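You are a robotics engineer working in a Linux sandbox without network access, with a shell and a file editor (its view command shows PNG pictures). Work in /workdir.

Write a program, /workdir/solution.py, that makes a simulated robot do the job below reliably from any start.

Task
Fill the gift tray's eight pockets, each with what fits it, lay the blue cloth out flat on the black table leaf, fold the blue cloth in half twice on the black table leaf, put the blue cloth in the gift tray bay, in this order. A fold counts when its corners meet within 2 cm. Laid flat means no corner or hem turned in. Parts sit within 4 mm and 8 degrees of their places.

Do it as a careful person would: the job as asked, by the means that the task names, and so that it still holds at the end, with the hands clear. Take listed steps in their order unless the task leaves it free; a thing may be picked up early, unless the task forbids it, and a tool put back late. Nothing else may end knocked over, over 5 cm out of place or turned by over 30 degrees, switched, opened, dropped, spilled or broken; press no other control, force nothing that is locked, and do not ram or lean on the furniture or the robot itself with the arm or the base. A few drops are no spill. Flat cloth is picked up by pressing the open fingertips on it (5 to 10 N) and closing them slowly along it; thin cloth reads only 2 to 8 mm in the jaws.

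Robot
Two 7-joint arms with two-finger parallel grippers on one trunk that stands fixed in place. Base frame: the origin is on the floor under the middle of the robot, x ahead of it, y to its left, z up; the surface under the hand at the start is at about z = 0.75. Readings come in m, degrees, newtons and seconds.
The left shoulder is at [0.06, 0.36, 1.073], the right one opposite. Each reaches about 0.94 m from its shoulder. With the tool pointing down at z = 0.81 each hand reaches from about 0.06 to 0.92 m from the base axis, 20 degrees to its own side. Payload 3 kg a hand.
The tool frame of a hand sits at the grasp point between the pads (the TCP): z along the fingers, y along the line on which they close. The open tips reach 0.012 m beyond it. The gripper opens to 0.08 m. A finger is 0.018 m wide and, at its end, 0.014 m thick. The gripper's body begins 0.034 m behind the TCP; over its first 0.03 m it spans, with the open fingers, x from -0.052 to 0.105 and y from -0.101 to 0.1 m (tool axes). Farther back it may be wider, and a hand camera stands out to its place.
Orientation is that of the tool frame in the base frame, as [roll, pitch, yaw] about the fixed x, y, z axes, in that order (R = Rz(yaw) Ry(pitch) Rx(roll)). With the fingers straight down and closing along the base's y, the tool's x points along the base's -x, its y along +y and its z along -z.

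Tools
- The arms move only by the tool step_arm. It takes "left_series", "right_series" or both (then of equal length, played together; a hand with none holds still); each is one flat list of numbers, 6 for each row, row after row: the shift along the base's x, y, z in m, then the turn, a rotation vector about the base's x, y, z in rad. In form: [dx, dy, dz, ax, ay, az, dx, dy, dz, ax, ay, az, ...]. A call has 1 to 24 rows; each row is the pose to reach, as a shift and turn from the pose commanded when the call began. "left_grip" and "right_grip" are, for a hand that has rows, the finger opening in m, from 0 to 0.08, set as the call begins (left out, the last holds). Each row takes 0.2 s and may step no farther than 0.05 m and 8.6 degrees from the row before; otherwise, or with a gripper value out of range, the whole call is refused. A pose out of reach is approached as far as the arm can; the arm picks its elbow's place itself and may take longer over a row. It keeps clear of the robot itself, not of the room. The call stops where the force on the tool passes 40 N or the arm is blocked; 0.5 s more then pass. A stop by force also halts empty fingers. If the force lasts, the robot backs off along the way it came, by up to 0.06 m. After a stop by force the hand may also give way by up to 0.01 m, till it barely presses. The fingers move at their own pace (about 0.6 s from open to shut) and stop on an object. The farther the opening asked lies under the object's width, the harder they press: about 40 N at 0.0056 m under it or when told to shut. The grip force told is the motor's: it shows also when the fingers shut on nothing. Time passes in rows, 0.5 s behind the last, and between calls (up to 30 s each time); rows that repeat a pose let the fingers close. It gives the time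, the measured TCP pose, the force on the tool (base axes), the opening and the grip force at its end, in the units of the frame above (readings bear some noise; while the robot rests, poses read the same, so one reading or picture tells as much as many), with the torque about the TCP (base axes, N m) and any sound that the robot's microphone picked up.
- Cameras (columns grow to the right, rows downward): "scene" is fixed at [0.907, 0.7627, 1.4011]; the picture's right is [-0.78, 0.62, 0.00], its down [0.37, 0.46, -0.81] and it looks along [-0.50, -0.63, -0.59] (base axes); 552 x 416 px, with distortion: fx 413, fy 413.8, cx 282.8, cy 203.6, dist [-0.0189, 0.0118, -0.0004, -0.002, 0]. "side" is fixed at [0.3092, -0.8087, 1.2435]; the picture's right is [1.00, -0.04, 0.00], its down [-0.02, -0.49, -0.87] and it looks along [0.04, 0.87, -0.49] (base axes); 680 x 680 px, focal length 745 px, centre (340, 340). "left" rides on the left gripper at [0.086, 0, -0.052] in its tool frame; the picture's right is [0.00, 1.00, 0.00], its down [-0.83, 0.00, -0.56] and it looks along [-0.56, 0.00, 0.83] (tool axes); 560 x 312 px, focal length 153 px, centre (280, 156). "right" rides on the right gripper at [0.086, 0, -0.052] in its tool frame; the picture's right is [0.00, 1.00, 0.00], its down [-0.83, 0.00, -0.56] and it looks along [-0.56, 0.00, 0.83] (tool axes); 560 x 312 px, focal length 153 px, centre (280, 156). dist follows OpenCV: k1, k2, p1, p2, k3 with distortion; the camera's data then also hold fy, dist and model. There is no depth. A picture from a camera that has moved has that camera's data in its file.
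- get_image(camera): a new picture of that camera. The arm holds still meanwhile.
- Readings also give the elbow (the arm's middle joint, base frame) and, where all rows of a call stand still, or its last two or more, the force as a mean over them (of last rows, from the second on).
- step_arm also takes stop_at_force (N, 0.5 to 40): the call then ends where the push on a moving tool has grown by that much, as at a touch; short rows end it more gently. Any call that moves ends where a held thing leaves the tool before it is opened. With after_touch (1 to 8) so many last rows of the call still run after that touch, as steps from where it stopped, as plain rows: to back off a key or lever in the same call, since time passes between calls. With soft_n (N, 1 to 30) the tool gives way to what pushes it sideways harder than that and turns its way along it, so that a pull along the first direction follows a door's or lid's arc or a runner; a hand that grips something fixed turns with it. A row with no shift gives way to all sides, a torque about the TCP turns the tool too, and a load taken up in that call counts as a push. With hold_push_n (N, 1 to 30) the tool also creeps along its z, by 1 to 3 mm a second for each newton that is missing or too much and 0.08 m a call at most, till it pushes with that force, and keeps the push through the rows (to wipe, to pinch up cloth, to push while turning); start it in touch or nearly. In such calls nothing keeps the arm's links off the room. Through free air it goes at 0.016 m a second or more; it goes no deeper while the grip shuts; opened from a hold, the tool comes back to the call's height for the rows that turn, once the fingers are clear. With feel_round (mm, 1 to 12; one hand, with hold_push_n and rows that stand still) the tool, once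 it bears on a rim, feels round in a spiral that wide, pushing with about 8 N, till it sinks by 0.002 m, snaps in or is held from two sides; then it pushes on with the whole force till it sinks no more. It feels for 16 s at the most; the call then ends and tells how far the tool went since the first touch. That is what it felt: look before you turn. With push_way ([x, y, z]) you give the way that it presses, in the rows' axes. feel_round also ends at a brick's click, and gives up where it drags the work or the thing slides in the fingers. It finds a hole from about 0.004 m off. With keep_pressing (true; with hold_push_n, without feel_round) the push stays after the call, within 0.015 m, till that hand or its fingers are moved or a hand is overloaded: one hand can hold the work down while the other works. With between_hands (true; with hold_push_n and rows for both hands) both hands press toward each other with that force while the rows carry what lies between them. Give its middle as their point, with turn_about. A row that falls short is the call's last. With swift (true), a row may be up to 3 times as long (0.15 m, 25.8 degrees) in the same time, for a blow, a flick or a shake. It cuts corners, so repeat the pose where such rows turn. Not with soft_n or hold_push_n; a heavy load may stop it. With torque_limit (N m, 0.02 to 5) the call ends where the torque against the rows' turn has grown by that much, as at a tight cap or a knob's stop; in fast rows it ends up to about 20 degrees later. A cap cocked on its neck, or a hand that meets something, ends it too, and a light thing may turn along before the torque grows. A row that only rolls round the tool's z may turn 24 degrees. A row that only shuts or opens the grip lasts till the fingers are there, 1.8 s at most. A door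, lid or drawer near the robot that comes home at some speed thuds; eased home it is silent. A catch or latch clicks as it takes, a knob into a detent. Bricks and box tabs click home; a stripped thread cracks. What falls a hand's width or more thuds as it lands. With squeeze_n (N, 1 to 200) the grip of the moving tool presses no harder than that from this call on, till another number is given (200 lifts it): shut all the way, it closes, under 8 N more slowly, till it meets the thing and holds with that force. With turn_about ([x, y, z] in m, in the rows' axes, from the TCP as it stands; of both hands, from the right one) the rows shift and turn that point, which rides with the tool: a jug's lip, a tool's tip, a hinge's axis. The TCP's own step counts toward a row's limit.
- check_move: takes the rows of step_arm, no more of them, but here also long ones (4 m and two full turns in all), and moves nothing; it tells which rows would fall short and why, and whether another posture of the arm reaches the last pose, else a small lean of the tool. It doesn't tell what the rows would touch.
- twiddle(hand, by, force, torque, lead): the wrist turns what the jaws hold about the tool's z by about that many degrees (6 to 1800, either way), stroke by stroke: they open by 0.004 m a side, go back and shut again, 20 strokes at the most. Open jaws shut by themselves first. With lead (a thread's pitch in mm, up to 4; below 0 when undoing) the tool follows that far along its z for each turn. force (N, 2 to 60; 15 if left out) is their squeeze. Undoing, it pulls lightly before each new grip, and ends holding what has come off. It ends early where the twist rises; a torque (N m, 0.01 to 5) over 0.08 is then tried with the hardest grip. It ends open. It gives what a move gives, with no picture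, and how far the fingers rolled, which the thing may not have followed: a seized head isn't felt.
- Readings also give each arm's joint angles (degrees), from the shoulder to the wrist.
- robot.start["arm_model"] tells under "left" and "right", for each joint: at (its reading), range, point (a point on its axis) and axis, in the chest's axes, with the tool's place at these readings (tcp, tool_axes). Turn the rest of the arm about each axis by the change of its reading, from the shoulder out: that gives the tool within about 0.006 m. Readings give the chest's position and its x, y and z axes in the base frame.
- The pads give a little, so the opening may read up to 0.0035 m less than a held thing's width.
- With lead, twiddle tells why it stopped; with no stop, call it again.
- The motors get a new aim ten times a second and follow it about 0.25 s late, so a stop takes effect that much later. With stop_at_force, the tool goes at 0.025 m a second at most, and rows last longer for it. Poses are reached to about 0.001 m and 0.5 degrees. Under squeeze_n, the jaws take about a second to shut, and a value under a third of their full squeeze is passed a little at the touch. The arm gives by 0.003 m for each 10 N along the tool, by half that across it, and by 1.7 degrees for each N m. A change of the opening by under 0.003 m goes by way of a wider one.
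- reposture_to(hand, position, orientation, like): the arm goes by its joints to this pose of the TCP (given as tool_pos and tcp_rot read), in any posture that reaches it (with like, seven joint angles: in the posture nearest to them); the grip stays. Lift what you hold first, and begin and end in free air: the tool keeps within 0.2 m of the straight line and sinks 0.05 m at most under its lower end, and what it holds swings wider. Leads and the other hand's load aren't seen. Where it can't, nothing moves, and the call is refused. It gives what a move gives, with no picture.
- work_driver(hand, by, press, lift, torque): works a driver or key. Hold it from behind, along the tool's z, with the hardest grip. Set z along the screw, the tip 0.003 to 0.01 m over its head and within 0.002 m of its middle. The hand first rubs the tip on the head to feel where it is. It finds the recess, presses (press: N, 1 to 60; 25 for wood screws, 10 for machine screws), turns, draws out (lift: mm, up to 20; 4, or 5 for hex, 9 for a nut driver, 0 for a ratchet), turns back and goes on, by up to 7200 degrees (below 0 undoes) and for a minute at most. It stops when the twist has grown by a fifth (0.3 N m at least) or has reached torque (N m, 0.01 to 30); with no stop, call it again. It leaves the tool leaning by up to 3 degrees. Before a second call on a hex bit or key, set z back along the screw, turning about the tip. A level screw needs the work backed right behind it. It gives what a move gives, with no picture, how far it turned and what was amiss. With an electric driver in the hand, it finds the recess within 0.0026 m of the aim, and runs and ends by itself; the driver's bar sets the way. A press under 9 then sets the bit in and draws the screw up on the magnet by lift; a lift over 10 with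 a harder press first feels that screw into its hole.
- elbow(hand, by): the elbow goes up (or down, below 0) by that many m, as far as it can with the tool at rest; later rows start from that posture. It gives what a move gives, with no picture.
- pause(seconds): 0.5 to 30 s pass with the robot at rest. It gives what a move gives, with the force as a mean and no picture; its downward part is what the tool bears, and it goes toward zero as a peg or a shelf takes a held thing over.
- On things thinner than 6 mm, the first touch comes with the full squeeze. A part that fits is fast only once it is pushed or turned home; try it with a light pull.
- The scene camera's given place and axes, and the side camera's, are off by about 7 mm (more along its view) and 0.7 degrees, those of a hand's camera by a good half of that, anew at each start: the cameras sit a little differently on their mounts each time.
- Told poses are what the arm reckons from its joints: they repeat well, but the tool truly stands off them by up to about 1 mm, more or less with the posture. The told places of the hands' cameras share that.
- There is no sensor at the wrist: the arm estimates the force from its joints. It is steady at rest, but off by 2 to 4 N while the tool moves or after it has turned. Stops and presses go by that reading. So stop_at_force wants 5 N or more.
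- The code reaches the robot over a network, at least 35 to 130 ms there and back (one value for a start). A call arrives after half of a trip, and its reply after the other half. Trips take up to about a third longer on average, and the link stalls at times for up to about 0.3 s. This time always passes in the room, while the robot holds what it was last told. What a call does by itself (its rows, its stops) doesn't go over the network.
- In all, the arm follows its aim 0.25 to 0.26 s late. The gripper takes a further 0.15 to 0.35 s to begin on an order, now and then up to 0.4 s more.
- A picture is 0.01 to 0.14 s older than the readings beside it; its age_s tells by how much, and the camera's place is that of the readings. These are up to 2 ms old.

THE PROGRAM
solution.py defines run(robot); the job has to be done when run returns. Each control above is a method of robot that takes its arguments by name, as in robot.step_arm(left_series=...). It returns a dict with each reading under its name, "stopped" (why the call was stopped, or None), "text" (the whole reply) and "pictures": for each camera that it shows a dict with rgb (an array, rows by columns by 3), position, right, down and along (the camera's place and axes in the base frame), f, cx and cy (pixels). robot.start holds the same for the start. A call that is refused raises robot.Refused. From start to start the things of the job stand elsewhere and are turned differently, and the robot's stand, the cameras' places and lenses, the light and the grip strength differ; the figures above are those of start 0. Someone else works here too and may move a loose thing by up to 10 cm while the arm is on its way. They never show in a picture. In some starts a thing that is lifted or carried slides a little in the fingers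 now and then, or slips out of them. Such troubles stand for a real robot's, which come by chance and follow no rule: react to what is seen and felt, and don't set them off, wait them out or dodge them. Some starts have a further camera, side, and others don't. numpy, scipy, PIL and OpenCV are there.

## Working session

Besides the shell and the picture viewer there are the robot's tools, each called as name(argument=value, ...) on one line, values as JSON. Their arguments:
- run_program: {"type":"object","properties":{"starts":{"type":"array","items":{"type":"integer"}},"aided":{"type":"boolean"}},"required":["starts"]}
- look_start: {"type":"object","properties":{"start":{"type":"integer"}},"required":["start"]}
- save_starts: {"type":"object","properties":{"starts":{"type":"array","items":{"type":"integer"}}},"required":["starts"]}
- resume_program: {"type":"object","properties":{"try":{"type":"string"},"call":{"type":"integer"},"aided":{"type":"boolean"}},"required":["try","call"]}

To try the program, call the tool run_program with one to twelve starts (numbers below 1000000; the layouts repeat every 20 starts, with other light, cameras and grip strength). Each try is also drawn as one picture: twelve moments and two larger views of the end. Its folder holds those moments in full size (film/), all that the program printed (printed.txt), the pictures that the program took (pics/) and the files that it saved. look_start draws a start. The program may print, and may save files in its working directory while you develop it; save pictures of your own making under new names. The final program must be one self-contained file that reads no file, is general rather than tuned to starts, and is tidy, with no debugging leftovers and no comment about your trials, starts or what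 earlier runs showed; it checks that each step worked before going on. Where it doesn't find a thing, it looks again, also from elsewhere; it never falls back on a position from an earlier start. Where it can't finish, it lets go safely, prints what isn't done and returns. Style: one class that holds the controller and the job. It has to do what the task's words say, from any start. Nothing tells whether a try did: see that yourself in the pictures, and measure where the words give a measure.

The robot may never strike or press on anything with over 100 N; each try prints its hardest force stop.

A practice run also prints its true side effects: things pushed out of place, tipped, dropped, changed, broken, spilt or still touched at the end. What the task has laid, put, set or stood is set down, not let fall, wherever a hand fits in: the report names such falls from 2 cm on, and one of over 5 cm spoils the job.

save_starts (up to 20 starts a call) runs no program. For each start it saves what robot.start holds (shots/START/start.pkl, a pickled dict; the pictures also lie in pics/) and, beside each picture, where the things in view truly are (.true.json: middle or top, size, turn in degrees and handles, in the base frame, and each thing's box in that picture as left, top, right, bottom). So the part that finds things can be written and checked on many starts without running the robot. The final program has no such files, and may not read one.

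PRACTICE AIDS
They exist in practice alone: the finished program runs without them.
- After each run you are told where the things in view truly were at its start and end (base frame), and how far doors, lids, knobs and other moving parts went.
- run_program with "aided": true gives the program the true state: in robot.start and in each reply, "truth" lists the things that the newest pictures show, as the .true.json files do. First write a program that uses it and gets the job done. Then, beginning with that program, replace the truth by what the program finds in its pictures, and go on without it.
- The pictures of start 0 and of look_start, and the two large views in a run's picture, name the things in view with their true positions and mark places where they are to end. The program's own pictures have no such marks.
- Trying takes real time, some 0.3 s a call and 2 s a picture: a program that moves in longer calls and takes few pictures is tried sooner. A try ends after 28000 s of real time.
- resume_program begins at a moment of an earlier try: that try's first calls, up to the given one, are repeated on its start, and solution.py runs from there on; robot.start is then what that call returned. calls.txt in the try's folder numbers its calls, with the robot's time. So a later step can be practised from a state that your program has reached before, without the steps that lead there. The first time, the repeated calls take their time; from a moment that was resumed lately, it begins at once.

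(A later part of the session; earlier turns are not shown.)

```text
truly, at the start (base frame, m): gift tray middle [0.606, -0.419, 0.758], turned -2.0 degrees; cleaner bottle middle [0.555, 0.26, 0.763], turned -167.0 degrees; mini driver middle [0.72, 0.048, 0.758], turned -176.0 degrees; lens brush middle [0.665, 0.146, 0.759], turned 83.0 degrees; gel pot middle [0.687, 0.375, 0.761], turned -127.0 degrees; pad pot middle [0.784, 0.169, 0.76], turned -86.0 degrees; screw vial middle [0.501, 0.151, 0.763], turned -45.0 degrees; hook box middle [0.533, 0.076, 0.759], turned -179.0 degrees; wax cube middle [0.677, -0.021, 0.761], turned 78.0 degrees; blue cloth middle [0.574, -0.157, 0.763], its own corners [[0.546, -0.065, 0.751], [0.563, -0.169, 0.75], [0.554, -0.266, 0.751], [0.651, -0.079, 0.751]], 35% lying open; black table leaf top [0.618, -0.1, 0.75], turned -90.0 degrees; gift tray bay top [0.607, -0.36, 0.753], turned -2.0 degrees; box near end wall middle [0.846, 0.066, 0.806], turned to 3.0 degrees (shut 0.0, open 90.0); box near end wall middle [0.845, 0.063, 0.803], turned to 0.0 degrees (shut 0.0, open 90.0); corner tab middle [0.854, 0.112, 0.805], turned to 0.0 degrees (shut 0.0, open 90.0); corner tab middle [0.841, 0.019, 0.807], turned to 5.0 degrees (shut 0.0, open 90.0)
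truly, at the end (base frame, m): gift tray middle [0.605, -0.418, 0.758], turned -2.0 degrees; cleaner bottle middle [0.571, -0.493, 0.769], turned -2.0 degrees; mini driver middle [0.562, -0.454, 0.762], turned -1.0 degrees; lens brush middle [0.655, -0.457, 0.763], turned -1.0 degrees; gel pot middle [0.665, -0.501, 0.765], turned -55.0 degrees; pad pot middle [0.626, -0.534, 0.764], turned -105.0 degrees; screw vial middle [0.669, -0.541, 0.767], turned -62.0 degrees; hook box middle [0.537, -0.532, 0.763], turned 178.0 degrees; wax cube middle [0.583, -0.533, 0.765], turned 88.0 degrees; blue cloth middle [0.595, 0.0, 0.753], its own corners [[0.47, 0.122, 0.751], [0.479, -0.118, 0.754], [0.709, -0.119, 0.761], [0.713, 0.117, 0.751]], 92% lying open; black table leaf top [0.618, -0.1, 0.75], turned -90.0 degrees; gift tray bay top [0.607, -0.359, 0.753], turned -2.0 degrees
truly, parts that move: box near end wall turns from 0 (shut) to 90 (open) degrees: 3 at the start, 3 to 3 on the way, 3 at the end; box near end wall turns from 0 (shut) to 90 (open) degrees: 0 at the start, 0 to 0 on the way, 0 at the end; corner tab turns from 0 (shut) to 90 (open) degrees: 0 at the start, 0 to 5 on the way, 5 at the end; lid ear turns from 0 (shut) to 90 (open) degrees: 90 at the start, 0 to 90 on the way, 0 at the end; left temple arm turns from 85 (shut) to 0 (open) degrees: -0 at the start, -0 to -0 on the way, -0 at the end; corner tab turns from 0 (shut) to 90 (open) degrees: 0 at the start, 0 to 0 on the way, 0 at the end; box near end wall turns from 0 (shut) to 90 (open) degrees: 90 at the start, 0 to 90 on the way, 0 at the end; corner tab turns from 0 (shut) to 90 (open) degrees: 90 at the start, 0 to 90 on the way, 0 at the end
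Done: filling the pockets
Not done: laying the cloth flat, folding it and putting it in the bay; the last look at the pockets (the cloth does not lie flat)
8 1700 646

start 114: the program ran to its end; ended at 1261 s after 667 calls; force stops 1, the hardest at 40 N; side effects: none; picture: runs/093_start114/film.png
truly, at the start (base frame, m): gift tray middle [0.384, -0.36, 0.758], turned -4.0 degrees; cleaner bottle middle [0.338, 0.262, 0.763], turned -93.0 degrees; mini driver middle [0.368, 0.154, 0.758], turned 62.0 degrees; lens brush middle [0.472, 0.468, 0.759], turned -18.0 degrees; gel pot middle [0.299, 0.132, 0.761], turned 2.0 degrees; pad pot middle [0.44, 0.221, 0.76], turned 95.0 degrees; screw vial middle [0.496, 0.124, 0.763], turned -173.0 degrees; hook box middle [0.504, 0.334, 0.759], turned -111.0 degrees; wax cube middle [0.416, 0.318, 0.761], turned 42.0 degrees; blue cloth middle [0.377, -0.046, 0.767], its own corners [[0.319, 0.032, 0.751], [0.358, -0.056, 0.751], [0.447, -0.14, 0.751], [0.41, 0.058, 0.751]], 37% lying open; black table leaf top [0.418, 0.0, 0.75], turned -90.0 degrees; gift tray bay top [0.388, -0.301, 0.753], turned -4.0 degrees; corner tab middle [0.654, 0.212, 0.805], turned to 0.0 degrees (shut 0.0, open 90.0); box near end wall middle [0.646, 0.166, 0.806], turned to 3.0 degrees (shut 0.0, open 90.0); box near end wall middle [0.645, 0.164, 0.803], turned to 0.0 degrees (shut 0.0, open 90.0); lid ear middle [0.662, 0.256, 0.804], turned to 0.0 degrees (shut 0.0, open 90.0)
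truly, at the end (base frame, m): gift tray middle [0.384, -0.359, 0.758], turned -4.0 degrees; cleaner bottle middle [0.343, -0.431, 0.767], turned -4.0 degrees; mini driver middle [0.34, -0.392, 0.762], turned -4.0 degrees; lens brush middle [0.432, -0.398, 0.763], turned -4.0 degrees; gel pot middle [0.44, -0.44, 0.765], turned 70.0 degrees; pad pot middle [0.4, -0.474, 0.764], turned 76.0 degrees; screw vial middle [0.443, -0.483, 0.767], turned 168.0 degrees; hook box middle [0.313, -0.47, 0.763], turned 176.0 degrees; wax cube middle [0.359, -0.472, 0.765], turned 177.0 degrees; blue cloth middle [0.386, -0.292, 0.758], its own corners [[0.333, -0.226, 0.758], [0.337, -0.237, 0.76], [0.332, -0.232, 0.755], [0.334, -0.228, 0.758]], 26% lying open; black table leaf top [0.418, 0.0, 0.75], turned -90.0 degrees; gift tray bay top [0.388, -0.3, 0.753], turned -4.0 degrees; torn plastic bag middle [0.566, 0.534, 0.752], its own corners [[0.521, 0.433, 0.752], [0.613, 0.433, 0.751], [0.613, 0.643, 0.753], [0.521, 0.643, 0.753]], 100% lying open; lid ear middle [0.646, 0.416, 0.814], turned to 90.0 degrees (shut 0.0, open 90.0); corner tab middle [0.643, 0.417, 0.769], turned to 90.0 degrees (shut 0.0, open 90.0); box near end wall middle [0.641, 0.403, 0.766], turned to 90.0 degrees (shut 0.0, open 90.0)
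truly, parts that move: corner tab turns from 0 (shut) to 90 (open) degrees: 0 at the start, 0 to 90 on the way, 90 at the end; box near end wall turns from 0 (shut) to 90 (open) degrees: 3 at the start, 3 to 3 on the way, 3 at the end; box near end wall turns from 0 (shut) to 90 (open) degrees: 0 at the start, 0 to 0 on the way, 0 at the end; lid ear turns from 0 (shut) to 90 (open) degrees: 0 at the start, 0 to 90 on the way, 90 at the end; lid ear turns from 0 (shut) to 90 (open) degrees: 0 at the start, 0 to 0 on the way, 0 at the end; lid ear turns from 0 (shut) to 90 (open) degrees: 90 at the start, 90 to 90 on the way, 90 at the end; tuck flap turns from 0 (shut) to 105 (open) degrees: 90 at the start, 90 to 90 on the way, 90 at the end; left temple arm turns from 85 (shut) to 0 (open) degrees: -0 at the start, -0 to -0 on the way, -0 at the end
Done: filling the pockets
Done: laying the cloth flat, folding it and putting it in the bay
Done: the last look at the pockets
8 1963 667

start 115: the program ran to its end; ended at 938 s after 555 calls; force stops 0; side effects: none; picture: runs/093_start115/film.png
truly, at the start (base frame, m): gift tray middle [0.399, -0.26, 0.758], turned -2.0 degrees; cleaner bottle middle [0.548, 0.208, 0.763], turned -32.0 degrees; mini driver middle [0.416, 0.184, 0.758], turned -17.0 degrees; lens brush middle [0.305, 0.283, 0.759], turned 74.0 degrees; gel pot middle [0.328, 0.188, 0.761], turned 36.0 degrees; pad pot middle [0.466, 0.352, 0.76], turned 148.0 degrees; screw vial middle [0.58, 0.435, 0.763], turned 131.0 degrees; hook box middle [0.481, 0.285, 0.759], turned 105.0 degrees; wax cube middle [0.377, 0.295, 0.761], turned 34.0 degrees; blue cloth middle [0.386, 0.024, 0.764], its own corners [[0.36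, 0.111, 0.751], [0.37, 0.008, 0.751], [0.388, -0.085, 0.751], [0.465, 0.112, 0.751]], 38% lying open; black table leaf top [0.418, 0.05, 0.75], turned -90.0 degrees; gift tray bay top [0.401, -0.201, 0.753], turned -2.0 degrees; corner tab middle [0.654, 0.262, 0.805], turned to 0.0 degrees (shut 0.0, open 90.0); corner tab middle [0.653, 0.26, 0.803], turned to 0.0 degrees (shut 0.0, open 90.0); box near end wall middle [0.646, 0.216, 0.806], turned to 3.0 degrees (shut 0.0, open 90.0); box near end wall middle [0.645, 0.214, 0.803], turned to 0.0 degrees (shut 0.0, open 90.0)
truly, at the end (base frame, m): gift tray middle [0.4, -0.261, 0.758], turned -2.0 degrees; cleaner bottle middle [0.361, -0.334, 0.767], turned -2.0 degrees; mini driver middle [0.357, -0.296, 0.762], turned -2.0 degrees; lens brush middle [0.45, -0.299, 0.763], turned -2.0 degrees; gel pot middle [0.46, -0.343, 0.765], turned 109.0 degrees; pad pot middle [0.42, -0.377, 0.764], turned 130.0 degrees; screw vial middle [0.463, -0.384, 0.767], turned 113.0 degrees; hook box middle [0.332, -0.375, 0.763], turned -3.0 degrees; wax cube middle [0.377, -0.376, 0.765], turned -92.0 degrees; blue cloth middle [0.402, -0.196, 0.758], its own corners [[0.348, -0.129, 0.756], [0.345, -0.149, 0.758], [0.344, -0.139, 0.755], [0.354, -0.129, 0.755]], 27% lying open; black table leaf top [0.418, 0.05, 0.75], turned -90.0 degrees; gift tray bay top [0.402, -0.202, 0.753], turned -2.0 degrees; torn plastic bag middle [0.566, 0.584, 0.752], its own corners [[0.521, 0.483, 0.752], [0.613, 0.483, 0.751], [0.613, 0.693, 0.753], [0.521, 0.693, 0.753]], 100% lying open; lid ear middle [0.666, 0.467, 0.812], turned to 90.0 degrees (shut 0.0, open 90.0); corner tab middle [0.663, 0.47, 0.769], turned to 90.0 degrees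 (shut 0.0, open 90.0); box near end wall middle [0.661, 0.455, 0.766], turned to 90.0 degrees (shut 0.0, open 90.0)
truly, parts that move: corner tab turns from 0 (shut) to 90 (open) degrees: 0 at the start, 0 to 5 on the way, 5 at the end; corner tab turns from 0 (shut) to 90 (open) degrees: 0 at the start, 0 to 0 on the way, 0 at the end; box near end wall turns from 0 (shut) to 90 (open) degrees: 3 at the start, 3 to 3 on the way, 3 at the end; box near end wall turns from 0 (shut) to 90 (open) degrees: 0 at the start, 0 to 0 on the way, 0 at the end; lid ear turns from 0 (shut) to 90 (open) degrees: 0 at the start, 0 to 0 on the way, 0 at the end; lid ear turns from 0 (shut) to 90 (open) degrees: 0 at the start, 0 to 0 on the way, 0 at the end; left temple arm turns from 85 (shut) to 0 (open) degrees: -0 at the start, -0 to -0 on the way, -0 at the end; corner tab turns from 0 (shut) to 90 (open) degrees: 0 at the start, 0 to 90 on the way, 90 at the end
Done: filling the pockets
Done: laying the cloth flat, folding it and putting it in the bay
Done: the last look at the pockets
8 1318 555

start 116: the program ran to its end; ended at 1392 s after 703 calls; force stops 0; side effects: none; picture: runs/093_start116/film.png
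truly, at the start (base frame, m): gift tray middle [0.533, -0.348, 0.758], turned 0.0 degrees; cleaner bottle middle [0.527, 0.167, 0.763], turned -20.0 degrees; mini driver middle [0.621, 0.388, 0.758], turned -156.0 degrees; lens brush middle [0.693, 0.203, 0.759], turned -55.0 degrees; gel pot middle [0.53, 0.307, 0.761], turned 72.0 degrees; pad pot middle [0.53, 0.412, 0.76], turned 124.0 degrees; screw vial middle [0.435, 0.028, 0.763], turned -79.0 degrees; hook box middle [0.74, 0.343, 0.759], turned -81.0 degrees; wax cube middle [0.701, 0.042, 0.761], turned -30.0 degrees; blue cloth middle [0.553, 0.01, 0.764], its own corners [[0.517, 0.102, 0.751], [0.538, -0.002, 0.751], [0.542, -0.092, 0.755], [0.629, 0.082, 0.751]], 33% lying open; black table leaf top [0.568, 0.05, 0.75], turned -90.0 degrees; gift tray bay top [0.533, -0.289, 0.753], turned 0.0 degrees; corner tab middle [0.791, 0.169, 0.807], turned to 5.0 degrees (shut 0.0, open 90.0); corner tab middle [0.791, 0.166, 0.804], turned to 0.0 degrees (shut 0.0, open 90.0); box near end wall middle [0.796, 0.216, 0.806], turned to 3.0 degrees (shut 0.0, open 90.0); box near end wall middle [0.795, 0.213, 0.803], turned to 0.0 degrees (shut 0.0, open 90.0)
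truly, at the end (base frame, m): gift tray middle [0.532, -0.35, 0.758], turned 1.0 degrees; cleaner bottle middle [0.497, -0.425, 0.767], turned 1.0 degrees; mini driver middle [0.491, -0.387, 0.762], turned 0.0 degrees; lens brush middle [0.583, -0.387, 0.763], turned 0.0 degrees; gel pot middle [0.594, -0.429, 0.765], turned 166.0 degrees; pad pot middle [0.557, -0.465, 0.764], turned 110.0 degrees; screw vial middle [0.6, -0.471, 0.767], turned -94.0 degrees; hook box middle [0.47, -0.467, 0.763], turned -179.0 degrees; wax cube middle [0.515, -0.467, 0.765], turned 0.0 degrees; blue cloth middle [0.539, -0.002, 0.752], its own corners [[0.657, 0.122, 0.751], [0.439, 0.095, 0.764], [0.419, -0.119, 0.751], [0.662, -0.118, 0.751]], 95% lying open; black table leaf top [0.568, 0.05, 0.75], turned -90.0 degrees; gift tray bay top [0.532, -0.291, 0.753], turned 1.0 degrees; torn plastic bag middle [0.716, 0.584, 0.752], its own corners [[0.671, 0.483, 0.752], [0.763, 0.483, 0.751], [0.763, 0.693, 0.753], [0.671, 0.693, 0.753]], 100% lying open
truly, parts that move: corner tab turns from 0 (shut) to 90 (open) degrees: 5 at the start, 0 to 5 on the way, 5 at the end; corner tab turns from 0 (shut) to 90 (open) degrees: 0 at the start, 0 to 0 on the way, 0 at the end; box near end wall turns from 0 (shut) to 90 (open) degrees: 3 at the start, 3 to 3 on the way, 3 at the end; box near end wall turns from 0 (shut) to 90 (open) degrees: 0 at the start, 0 to 0 on the way, 0 at the end; corner tab turns from 0 (shut) to 90 (open) degrees: 0 at the start, 0 to 90 on the way, 0 at the end; lid ear turns from 0 (shut) to 90 (open) degrees: 0 at the start, 0 to 90 on the way, 90 at the end; left temple arm turns from 85 (shut) to 0 (open) degrees: -0 at the start, -0 to -0 on the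 way, -0 at the end; box near end wall turns from 0 (shut) to 90 (open) degrees: 90 at the start, 0 to 90 on the way, 0 at the end
Done: filling the pockets
Not done: laying the cloth flat, folding it and putting it in the bay; the last look at the pockets (the cloth does not lie flat)
8 2113 703

start 117: the program ran to its end; ended at 1289 s after 679 calls; force stops 0; side effects: none; picture: runs/093_start117/film.png
truly, at the start (base frame, m): gift tray middle [0.315, -0.347, 0.758], turned -2.0 degrees; cleaner bottle middle [0.384, 0.43, 0.763], turned -15.0 degrees; mini driver middle [0.413, 0.093, 0.758], turned -10.0 degrees; lens brush middle [0.33, 0.247, 0.759], turned -148.0 degrees; gel pot middle [0.296, 0.146, 0.761], turned 88.0 degrees; pad pot middle [0.376, 0.339, 0.76], turned 3.0 degrees; screw vial middle [0.504, 0.357, 0.763], turned -138.0 degrees; hook box middle [0.487, 0.153, 0.759], turned -53.0 degrees; wax cube middle [0.428, 0.215, 0.761], turned -14.0 degrees; blue cloth middle [0.299, -0.014, 0.766], its own corners [[0.261, 0.079, 0.751], [0.285, -0.023, 0.75], [0.318, -0.125, 0.751], [0.365, 0.06, 0.752]], 35% lying open; black table leaf top [0.368, 0.0, 0.75], turned -90.0 degrees; gift tray bay top [0.318, -0.288, 0.753], turned -2.0 degrees; corner tab middle [0.604, 0.212, 0.805], turned to 0.0 degrees (shut 0.0, open 90.0); box near end wall middle [0.596, 0.166, 0.806], turned to 3.0 degrees (shut 0.0, open 90.0); lid ear middle [0.612, 0.257, 0.804], turned to 0.0 degrees (shut 0.0, open 90.0); box near end wall middle [0.595, 0.164, 0.803], turned to 0.0 degrees (shut 0.0, open 90.0)
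truly, at the end (base frame, m): gift tray middle [0.315, -0.35, 0.758], turned -3.0 degrees; cleaner bottle middle [0.276, -0.422, 0.767], turned -3.0 degrees; mini driver middle [0.272, -0.385, 0.762], turned 177.0 degrees; lens brush middle [0.364, -0.389, 0.763], turned -3.0 degrees; gel pot middle [0.372, -0.432, 0.765], turned 130.0 degrees; pad pot middle [0.333, -0.466, 0.764], turned 120.0 degrees; screw vial middle [0.377, -0.474, 0.767], turned -158.0 degrees; hook box middle [0.247, -0.463, 0.763], turned 177.0 degrees; wax cube middle [0.293, -0.465, 0.765], turned -3.0 degrees; blue cloth middle [0.367, -0.005, 0.752], its own corners [[0.249, -0.126, 0.76], [0.486, -0.118, 0.752], [0.475, 0.121, 0.751], [0.26, 0.101, 0.758]], 93% lying open; black table leaf top [0.368, 0.0, 0.75], turned -90.0 degrees; gift tray bay top [0.318, -0.291, 0.753], turned -3.0 degrees; torn plastic bag middle [0.515, 0.534, 0.752], its own corners [[0.471, 0.433, 0.752], [0.563, 0.433, 0.751], [0.563, 0.643, 0.753], [0.471, 0.643, 0.753]], 100% lying open; box near end wall middle [0.591, 0.404, 0.766], turned to 90.0 degrees (shut 0.0, open 90.0); tuck flap middle [0.675, 0.42, 0.843], turned to 90.0 degrees (shut 0.0, open 105.0); black mailer bag middle [0.656, -0.603, 0.767], its own corners [[0.51, -0.512, 0.767], [0.493, -0.656, 0.767], [0.81, -0.694, 0.767], [0.828, -0.55, 0.768]], 100% lying open
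truly, parts that move: corner tab turns from 0 (shut) to 90 (open) degrees: 0 at the start, 0 to 90 on the way, 90 at the end; box near end wall turns from 0 (shut) to 90 (open) degrees: 3 at the start, 3 to 3 on the way, 3 at the end; lid ear turns from 0 (shut) to 90 (open) degrees: 0 at the start, 0 to 90 on the way, 90 at the end; box near end wall turns from 0 (shut) to 90 (open) degrees: 0 at the start, 0 to 0 on the way, 0 at the end; tuck flap turns from 0 (shut) to 105 (open) degrees: 90 at the start, 90 to 90 on the way, 90 at the end; lid ear turns from 0 (shut) to 90 (open) degrees: 0 at the start, 0 to 0 on the way, 0 at the end; lid ear turns from 0 (shut) to 90 (open) degrees: 90 at the start, 90 to 90 on the way, 90 at the end; left temple arm turns from 85 (shut) to 0 (open) degrees: -0 at the start, -0 to -0 on the way, -0 at the end
Done: filling the pockets
Not done: laying the cloth flat, folding it and putting it in the bay; the last look at the pockets (the cloth does not lie flat)
8 2035 679

start 119: the program ran to its end; ended at 1313 s after 677 calls; force stops 0; side effects: none; picture: runs/093_start119/film.png
truly, at the start (base frame, m): gift tray middle [0.58, -0.331, 0.758], turned 87.0 degrees; cleaner bottle middle [0.672, 0.016, 0.763], turned -86.0 degrees; mini driver middle [0.463, 0.165, 0.758], turned -165.0 degrees; lens brush middle [0.599, 0.19, 0.759], turned 42.0 degrees; gel pot middle [0.464, 0.07, 0.761], turned -25.0 degrees; pad pot middle [0.678, 0.185, 0.76], turned 44.0 degrees; screw vial middle [0.734, 0.078, 0.763], turned 171.0 degrees; hook box middle [0.607, 0.063, 0.759], turned -133.0 degrees; wax cube middle [0.573, 0.333, 0.761], turned 33.0 degrees; blue cloth middle [0.56, -0.078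, 0.764], its own corners [[0.536, 0.016, 0.751], [0.543, -0.088, 0.75], [0.607, -0.204, 0.751], [0.629, 0.003, 0.751]], 39% lying open; black table leaf top [0.568, -0.05, 0.75], turned -90.0 degrees; gift tray bay top [0.521, -0.328, 0.753], turned 87.0 degrees; box near end wall middle [0.796, 0.116, 0.806], turned to 3.0 degrees (shut 0.0, open 90.0); box near end wall middle [0.795, 0.114, 0.803], turned to 0.0 degrees (shut 0.0, open 90.0); corner tab middle [0.804, 0.162, 0.805], turned to 0.0 degrees (shut 0.0, open 90.0); corner tab middle [0.791, 0.069, 0.807], turned to 5.0 degrees (shut 0.0, open 90.0)
truly, at the end (base frame, m): gift tray middle [0.58, -0.331, 0.758], turned 87.0 degrees; cleaner bottle middle [0.653, -0.37, 0.767], turned 87.0 degrees; mini driver middle [0.615, -0.371, 0.763], turned 87.0 degrees; lens brush middle [0.62, -0.282, 0.763], turned 87.0 degrees; gel pot middle [0.663, -0.271, 0.765], turned 137.0 degrees; pad pot middle [0.697, -0.312, 0.764], turned 23.0 degrees; screw vial middle [0.704, -0.268, 0.767], turned 150.0 degrees; hook box middle [0.693, -0.401, 0.763], turned -93.0 degrees; wax cube middle [0.695, -0.354, 0.765], turned -3.0 degrees; blue cloth middle [0.521, -0.321, 0.758], its own corners [[0.471, -0.252, 0.757], [0.472, -0.253, 0.756], [0.466, -0.261, 0.755], [0.466, -0.271, 0.76]], 26% lying open; black table leaf top [0.568, -0.05, 0.75], turned -90.0 degrees; gift tray bay top [0.521, -0.328, 0.753], turned 87.0 degrees; torn plastic bag middle [0.715, 0.484, 0.752], its own corners [[0.671, 0.383, 0.752], [0.763, 0.383, 0.751], [0.763, 0.593, 0.753], [0.671, 0.593, 0.753]], 100% lying open
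truly, parts that move: box near end wall turns from 0 (shut) to 90 (open) degrees: 3 at the start, 3 to 3 on the way, 3 at the end; box near end wall turns from 0 (shut) to 90 (open) degrees: 0 at the start, 0 to 0 on the way, 0 at the end; corner tab turns from 0 (shut) to 90 (open) degrees: 0 at the start, 0 to 5 on the way, 5 at the end; lid ear turns from 0 (shut) to 90 (open) degrees: 90 at the start, 90 to 90 on the way, 90 at the end; lid ear turns from 0 (shut) to 90 (open) degrees: 0 at the start, 0 to 0 on the way, 0 at the end; corner tab turns from 0 (shut) to 90 (open) degrees: 0 at the start, 0 to 90 on the way, 90 at the end; tuck flap turns from 0 (shut) to 105 (open) degrees: 90 at the start, 90 to 90 on the way, 90 at the end; left temple arm turns from 85 (shut) to 0 (open) degrees: -0 at the start, -0 to -0 on the way, -0 at the end
Done: filling the pockets
Done: laying the cloth flat, folding it and putting it in the bay
Done: the last look at the pockets
8 1841 677
```

```bash
cd /workdir && python3 fs.py 093 | cut -c1-520 | head -60
```

```text
== 093_start100 
  D.4D.43D | no carry @395 [0.0083, 0.003] clock: 717.8 left_tool_pos: [0.3167, 0.1566, 0.7832] left_tcp_rot: [179.9, 0.0, 90.1] left_force: [- | 93@408 ?[130,306] z23 [99,200,176,154] [294,66] | 
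  D.3D.55D.81.79i.93.92i.92.93i.94D | no carry @569 [0.002, 0.0023] clock: 1144.7 left_tool_pos: [0.3177, 0.1565, 0.7839] left_tcp_rot: [-179.9, 0.0, 90.2] left_force:  | 105@581 ?[155,314] z29 [174,167,149,152] [17,307] 
== 093_start102 
  D.73D.72D F[338,337] F[345,334] F[345,343] F[346,342] F[346,343] | 88@430 s [-55,-58,-58,-58] t [126,122,-122,-119] | no pinch @441 [0.0418, 0.04] | 89@447 s [-57,-57,-57,-60] t [127,121,-121,-120] | no pinch @459 [0.0421, 0.04] | 90@465 s [-58,-58,-56,-60] t [126,121,-121,-121] | v1 | pin91 [25,25][-105,-96,93,101] | hang[39,54,54,38] | 96@498 S[134,135] z24 s [-11,2,16,-7] t [-4,-8,-1,14] MAX 27 | reg97 [29][-109,-95,-83,-104] | bay 99 @519 [-2 -2 8] MAX 24 top 26 
== 093_start103 
  D.75D.88.88i F[344,339] F[345,347] F[348,344] F[347,348] F[348,344] | 92@408 s [-61,-59,-59,-59] t [121,-122,-125,123] | v0 | v0 | pin93 [24,90][-102,102,107,-114] | hang[54,48,21,21] | 98@455 ?[144,157] z23 [10,51,4,59] [56,54] | 99@457 ?[144,157] z23 [10,51,4,59] [56,54] | 
  D.26D.41D.38D.62D.93.87i F[334,333] F[341,334] F[340,339] F[340,337] F[340,340] | 116@672 s [-57,-59,-61,-54] t [-122,122,123,-121] | no pinch @683 [0.042, 0.0396] | 117@689 s [-55,-57,-57,-50] t [-120,123,122,-120] | v1 | pin118 [86,24][105,-105,-100,102] | hang[47,44,53,49] | 123@722 S[133,135] z23 s [-2,-7,2,8] t [-10,8,-2,5] MAX 20 | reg124 [86][-89,-97,-88,-81] | bay 126 @743 [ 3 1 10] MAX 36 top 29 
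== 093_start105 
  D.46D.86.81i.92.93i F[336,338] F[338,345] F[344,344] F[343,345] F[343,346] | 106@487 s [-62,-60,-58,-60] t [116,-122,-125,120] | no pinch @500 [0.0418, 0.0399] | 107@506 s [-62,-58,-57,-60] t [116,-113,-123,121] | v1 | no pinch @523 [0.0023, 0.0391] | v1 | no pinch @532 [0.0023, 0.0429] | 108@541 s [-61,-58,-55,-59] t [116,-110,-122,121] | v1 | pin109 [23,99][-101,94,108,-106] | hang[41,53,14,15] | 114@574 ?[141,166] z27 [28,79,10,52] [54,78] | 115@576 ?[141,166] z27 [28,79,10,52] [54,78] | 
  D.51D.73D.93.93i F[341,334] F[343,339] F[343,344] F[342,344] F[342,346] | 128@740 s [-59,-59,-59,-60] t [118,-124,-123,120] | v0 | pin129 [87,99][-107,112,111,-103] | hang[10,7,45,53] | 134@776 ?[154,166] z26 [2,85,9,79] [86,78] | 135@778 ?[153,166] z26 [2,85,9,79] [86,78] | 
  D | no carry @800 [0.0, 0.0023] clock: 1609.5 left_tool_pos: [0.4491, 0.1544, 1.0339] left_tcp_rot: [180.0, -0.2, 89.9] left_force: [1 | 137@813 ?[143,330] z23 [189,186,168,163] [328,116] | 
  D.75D.94.93i.96.9i.88.87i F[342,335] F[340,346] F[348,342] F[346,345] F[346,345] | 152@985 s [-58,-58,-64,-61] t [-125,121,119,-123] | v1 | no pinch @1001 [0.003, 0.0391] | v1 | pin153 [30,27][111,-107,-103,106] | hang[32,63,57,47] | 158@1028 S[130,136] z20 s [-15,9,1,4] t [11,-4,-5,-1] MAX 29 | reg159 [99][-102,-79,-87,-80] | bay 161 @1050 [10 -2 9] MAX 28 top 30 
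== 093_start107 
  D.56D.74D.85.83i.95.92i F[340,336] F[338,347] F[343,345] F[343,346] F[343,347] | 93@523 s [-57,-60,-55,-58] t [121,-124,-125,120] | v1 | no pinch @539 [0.0025, 0.0389] | v1 | no pinch @548 [0.0025, 0.0428] | 94@557 s [-57,-60,-56,-59] t [118,-118,-123,119] | v1 | pin95 [25,25][-99,89,108,-104] | hang[65,59,30,54] | 100@591 ?[132,144] z20 s [3,12,-18,4] t [-6,-4,16,-6] MAX 36 | 101@593 ?[132,145] z20 s [3,12,-18,4] t [-6,-4,16,-6] MAX 36 | 
  D | no pinch @605 [0.04, 0.0094] | 103@631 ?[146,192] z20 [68,74,51,93] [122,77] D.28D.48D.49D.46D.63D.93.89i.93.93i.93.91i.95
== 093_start108 
  D.52D | no pinch @339 [0.0399, 0.0401] | no pinch @353 [0.0428, 0.042] | no pinch @368 [0.0457, 0.0457] | no take_hem @371 [0.0457, 0.0797] | 83@373 ?[231,233] z24 [79,231,232,222] [303,158] | 
  D F[342,340] F[343,345] F[343,345] F[344,344] F[345,343] | 89@448 s [-57,-60,-59,-57] t [124,122,-124,-121] | v1 | pin90 [32,31][-104,-97,108,108] | hang[42,57,44,41] | 95@483 S[129,131] z16 s [-6,4,3,-2] t [1,-4,-1,4] MAX 12 | reg96 [27][-100,-89,-90,-96] | bay 98 @504 [ 4 -4 8] MAX 15 top 25 
== 093_start111  D.73D.74D.94.78i.92.8i.76D.87.68D.82.71D.93
== 093_start114 
  D.73D F[344,334] F[341,345] F[347,342] F[346,345] F[347,345] | 91@395 s [-58,-61,-63,-57] t [122,118,-123,-125] | v0 | pin92 [27,32][-113,-108,110,111] | hang[39,45,45,40] | 97@431 S[130,130] z14 s [-5,-3,7,-1] t [-1,1,-4,4] MAX 12 | 98@433 S[129,131] z14 s [-5,-3,7,-1] t [-1,1,-4,4] MAX 12 | 
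  D.31D.59D.92.91i F[338,335] F[336,347] F[341,346] F[342,345] F[343,347] | 113@609 s [-60,-62,-62,-58] t [121,121,-119,-124] | v1 | pin114 [24,35][-103,-99,103,109] | hang[38,54,47,41] | 119@642 S[131,131] z13 s [-4,4,4,-3] t [-2,-2,1,4] MAX 9 | reg120 [32][-100,-92,-93,-100] | bay 122 @663 [-2 7 8] MAX 12 top 24 
== 093_start115 
  D.8.9i.92.93i F[345,337] F[345,346] F[348,345] F[348,347] F[348,347] | 107@497 s [-60,-62,-62,-59] t [126,123,-119,-121] | v1 | pin108 [32,23][-110,-94,104,109] | hang[38,58,44,39] | 113@530 S[127,134] z21 s [-7,11,5,-8] t [-2,-5,-3,8] MAX 23 | reg114 [31][-104,-86,-91,-105] | bay 116 @551 [-1 6 8] MAX 22 top 26 
== 093_start116 
  D | no pinch @340 [0.0401, 0.0403] | no pinch @362 [0.0424, 0.0424] | 102@388 ?[197,248] z23 [176,167,59,236] [269,178] | 
  D | no carry @413 [0.0032, 0.0021] clock: 718.9 left_tool_pos: [0.6309, 0.0779, 0.7724] left_tcp_rot: [179.8, 0.1, 89.9] left_force: [ | 104@426 ?[147,295] z31 [200,219,82,180] [100,279] | 
  D | no pinch @446 [0.0283, 0.0279] | 107@472 ?[177,235] z30 [148,219,97,105] [113,251] | 
  D.52D | no pinch @523 [0.0277, 0.0279] | no pinch @537 [0.0306, 0.03] | no pinch @551 [0.0336, 0.034] | no take_hem @554 [0.0336, 0.08] | 114@556 ?[185,242] z24 [159,215,164,103] [114,257] | 
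  D | no carry @572 [0.003, 0.0021] clock: 1090.6 left_tool_pos: [0.6296, 0.0861, 0.7668] left_tcp_rot: [-179.9, 0.1, 90.0] left_force:  | 115@584 ?[135,251] z33 [98,163,176,87] [242,14] D.47D.5D.83.83i.95
== 093_start117 
  D.46D | no carry @447 [0.0, 0.0021] clock: 743.9 left_tool_pos: [0.3519, 0.1127, 1.0344] left_tcp_rot: [-179.8, 0.3, 90.0] left_force: [-1 | 110@459 ?[134,248] z32 [82,111,34,173] [149,121] | 
  D | no carry @482 [0.0019, 0.0019] stopped in row 6 (left hand): the arm was blocked (arm near the other arm); the commanded pose is n | 112@496 ?[141,258] z30 [169,147,100,221] [239,68] | 
  D | no pinch @514 [0.0279, 0.0277] | 115@537 ?[130,282] z29 [132,171,156,124] [266,30] D.57D.86.83i.87.84i.89.85i.88D.93
== 093_start119 
  D.8.91i F[346,332] F[346,344] F[345,346] F[345,345] F[346,344] | 99@394 s [-62,-62,-62,-59] t [123,121,-123,-125] | no pinch @405 [0.042, 0.0404] | 100@411 s [-61,-60,-61,-58] t [124,121,-121,-124] | no pinch @422 [0.042, 0.04] | 101@428 s [-61,-61,-61,-59] t [123,121,-121,-124] | no pinch @439 [0.042, 0.0404] | 102@445 s [-62,-61,-60,-59] t [123,121,-121,-124] | 103@447 s [-62,-61,-60,-60] t [123,121,-121,-124] | 
  D | 106@479 ?[114,252] z23 s [54,45,52,54] t [-118,-121,115,110] | 
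  D.58D.95.86i.94.92i F[344,334] F[346,346] F[346,346] F[346,346] | 118@615 s [-59,-59,-64,-63] t [123,-123,-123,119] | v0 | pin119 [24,28][-111,111,110,-108] | hang[41,41,45,46] | 124@650 S[129,129] z16 s [-3,-2,8,-2] t [-1,4,-3,-1] MAX 12 | reg125 [40][-100,-99,-89,-93] | bay 127 @671 [5 0 8] MAX 20 top 24 
```

```bash
cd /workdir; ls; wc -l src/*.py; cat src/a_head.py
```

```text
__pycache__
build.py
cm.py
core.py
cs.py
cv.py
dev0.py
devlog.py
ed.py
exp.py
exp2.py
exp3.py
fs.py
hj.py
hp.py
hz.py
lg.py
lint.py
notes.py
off.py
pics
runs
sh.py
shc.py
shots
show.py
sol_full.py
solution.py
src
start0
su.py
tmp
tools_a.py
zm.py
zoom.py
zoom2.py
   88 src/a_head.py
   55 src/b_geom.py
  115 src/c_move.py
  215 src/d_see.py
  145 src/e_find.py
  292 src/f_parts.py
  107 src/g_cloth_see.py
  398 src/h_cloth.py
   28 src/z_run.py
 1443 total
"""Packs the gift tray: eight parts into their pockets, then the cloth, folded twice, into the bay.

A hand's pose is (x, y, z, yaw, lean) in m and degrees. At yaw 0 and lean 0 the fingers point
down, close along y, and the hand's camera is on the robot's side; lean turns the hand about the
line on which the fingers close. A thing's pose is (x, y, z of its foot, yaw, pitch).
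"""
from contextlib import suppress
from itertools import permutations, product
from types import SimpleNamespace as Record

import cv2
import numpy as np
from scipy import ndimage
from scipy.optimize import least_squares
from scipy.spatial.transform import Rotation

HANDS = ("left", "right")
SIDE = {"left": 1, "right": -1}
OTHER = {"left": "right", "right": "left"}
TABLE = 0.75
TIP = 0.012                   # the fingertips reach this far beyond the TCP
TRAVEL = TABLE + 0.1          # TCP height at which a held part clears all that lies on the leaf
HOVER = np.array([0, 0, 0.04, 0, 0])
GRIP_DEPTH = 0.008            # how far the fingertips reach down a part's sides
LEANS = (0, 8, -8, 16, -16, 24)
LEAF = np.array([0.32, 1.28])
CLOTH = 0.25                  # the side of the square cloth
DIAGONAL = 1.4 * CLOTH
CORNER_INSET = 0.039          # from a corner of the cloth to its pinch
TOUCH = TABLE + TIP + 0.002   # TCP height at which the fingertips touch flat cloth
SKIM = 0.02                   # room under the fingertips for cloth that is drawn along
ONE_PLY, TWO_PLIES = 0.0007, 0.0022    # the least that a pleat of cloth reads in the jaws
CLEAR = np.array([0.02, 0.04])         # from the work spot to where the cloth has room to turn
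ROUNDS = 30                   # drapes and ironings before the cloth is given up
STAND = 0.17                  # x of the front of the robot's stand

# The tray in its own frame: the bay lies toward +y, the foam insert toward -y.
TRAY = np.array([0.186, 0.284])
TRAY_FLOOR, FOAM_TOP, TRAY_RIM = 0.0036, 0.013, 0.016
FOAM_X, FOAM_Y = 0.09, (-0.139, -0.021)
BAY, BAY_Y = np.array([0.176, 0.158]), 0.0585

# The parts in packing order, which keeps the fingers clear of those already packed.
# body: the coloured block or pot that is gripped; edge: its rounding; nose: what stands out from its +x end;
# turns: in how many ways it fits its pocket (0: round); jaws: the hand's yaws in the tray's frame
# that leave room for the fingers; colour: ranges of hue, saturation, and brightness over the leaf's.
PARTS = {
    "mini driver": Record(body=(0.050, 0.016, 0.016), edge=0.0025, nose=(0.034, 0.003), turns=2,
                          pocket=(-0.042, -0.037), jaws=(0,), colour=((-10, 11), (0.38, 1), (1.2, 2.2))),
    "lens brush": Record(body=(0.046, 0.020, 0.018), edge=0.003, nose=(0.022, 0.015), turns=2,
                         pocket=(0.051, -0.037), jaws=(0,), colour=((41, 66), (0.35, 1), (1.8, 2.8))),
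    "hook box": Record(body=(0.040, 0.028, 0.018), edge=0.0002, nose=None, turns=2,
                       pocket=(-0.064, -0.116), jaws=(0, 90), colour=((-60, -5), (0.08, 0.45), (1.6, 3))),
    "wax cube": Record(body=(0.024, 0.024, 0.022), edge=0.0015, nose=None, turns=4,
                       pocket=(-0.018, -0.116), jaws=(0,), colour=((88, 138), (0.25, 1), (1.1, 2))),
    "screw vial": Record(body=(0.022, 0.022, 0.026), edge=0.001, nose=None, turns=0,
                         pocket=(0.068, -0.121), jaws=(0, 90), colour=((0, 360), (0, 0.2), (1.7, 2.4))),
    "pad pot": Record(body=(0.031, 0.031, 0.020), edge=0.001, nose=None, turns=0,
                      pocket=(0.024, -0.115), jaws=(0,), colour=((20, 42), (0.35, 1), (2.3, 3.3))),
    "gel pot": Record(body=(0.040, 0.040, 0.022), edge=0.001, nose=None, turns=0,
                      pocket=(0.062, -0.079), jaws=(90,), colour=((243, 298), (0.15, 1), (1.3, 2.2))),
    "cleaner bottle": Record(body=(0.066, 0.026, 0.026), edge=0.003, nose=(0.030, 0.02), turns=2,
                             pocket=(-0.036, -0.075), jaws=(0,), colour=((148, 184), (0.22, 1), (1.3, 2.2))),
}
CLOTH_COLOUR = ((190, 226), (0.16, 0.8), (1.2, 2))
TRAY_COLOUR = ((195, 230), (0.2, 1), (0.6, 1))
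FOAM_COLOUR = ((0, 360), (0, 0.28), (1.9, 2.8))


class GiftTrayPacker:
    """Drives both arms, reads the hands' cameras and does the job."""

    def __init__(self, robot):
        self.robot = robot
        self.reading = robot.pause(seconds=0.5)
        self.ordered = {hand: self.measured(hand) for hand in HANDS}
        self.pose = {hand: np.r_[self.ordered[hand][0], 0, 0] for hand in HANDS}
        self.mount = {hand: np.zeros(6) for hand in HANDS}
        self.leaf = None
        self.tray = None
        self.spot = None
        self.cloth_at = None
        self.chance = np.random.default_rng(0)
        self.seen = {}
        self.failed = {name: [] for name in PARTS}
        self.moved = []
        self.packed = set()
```

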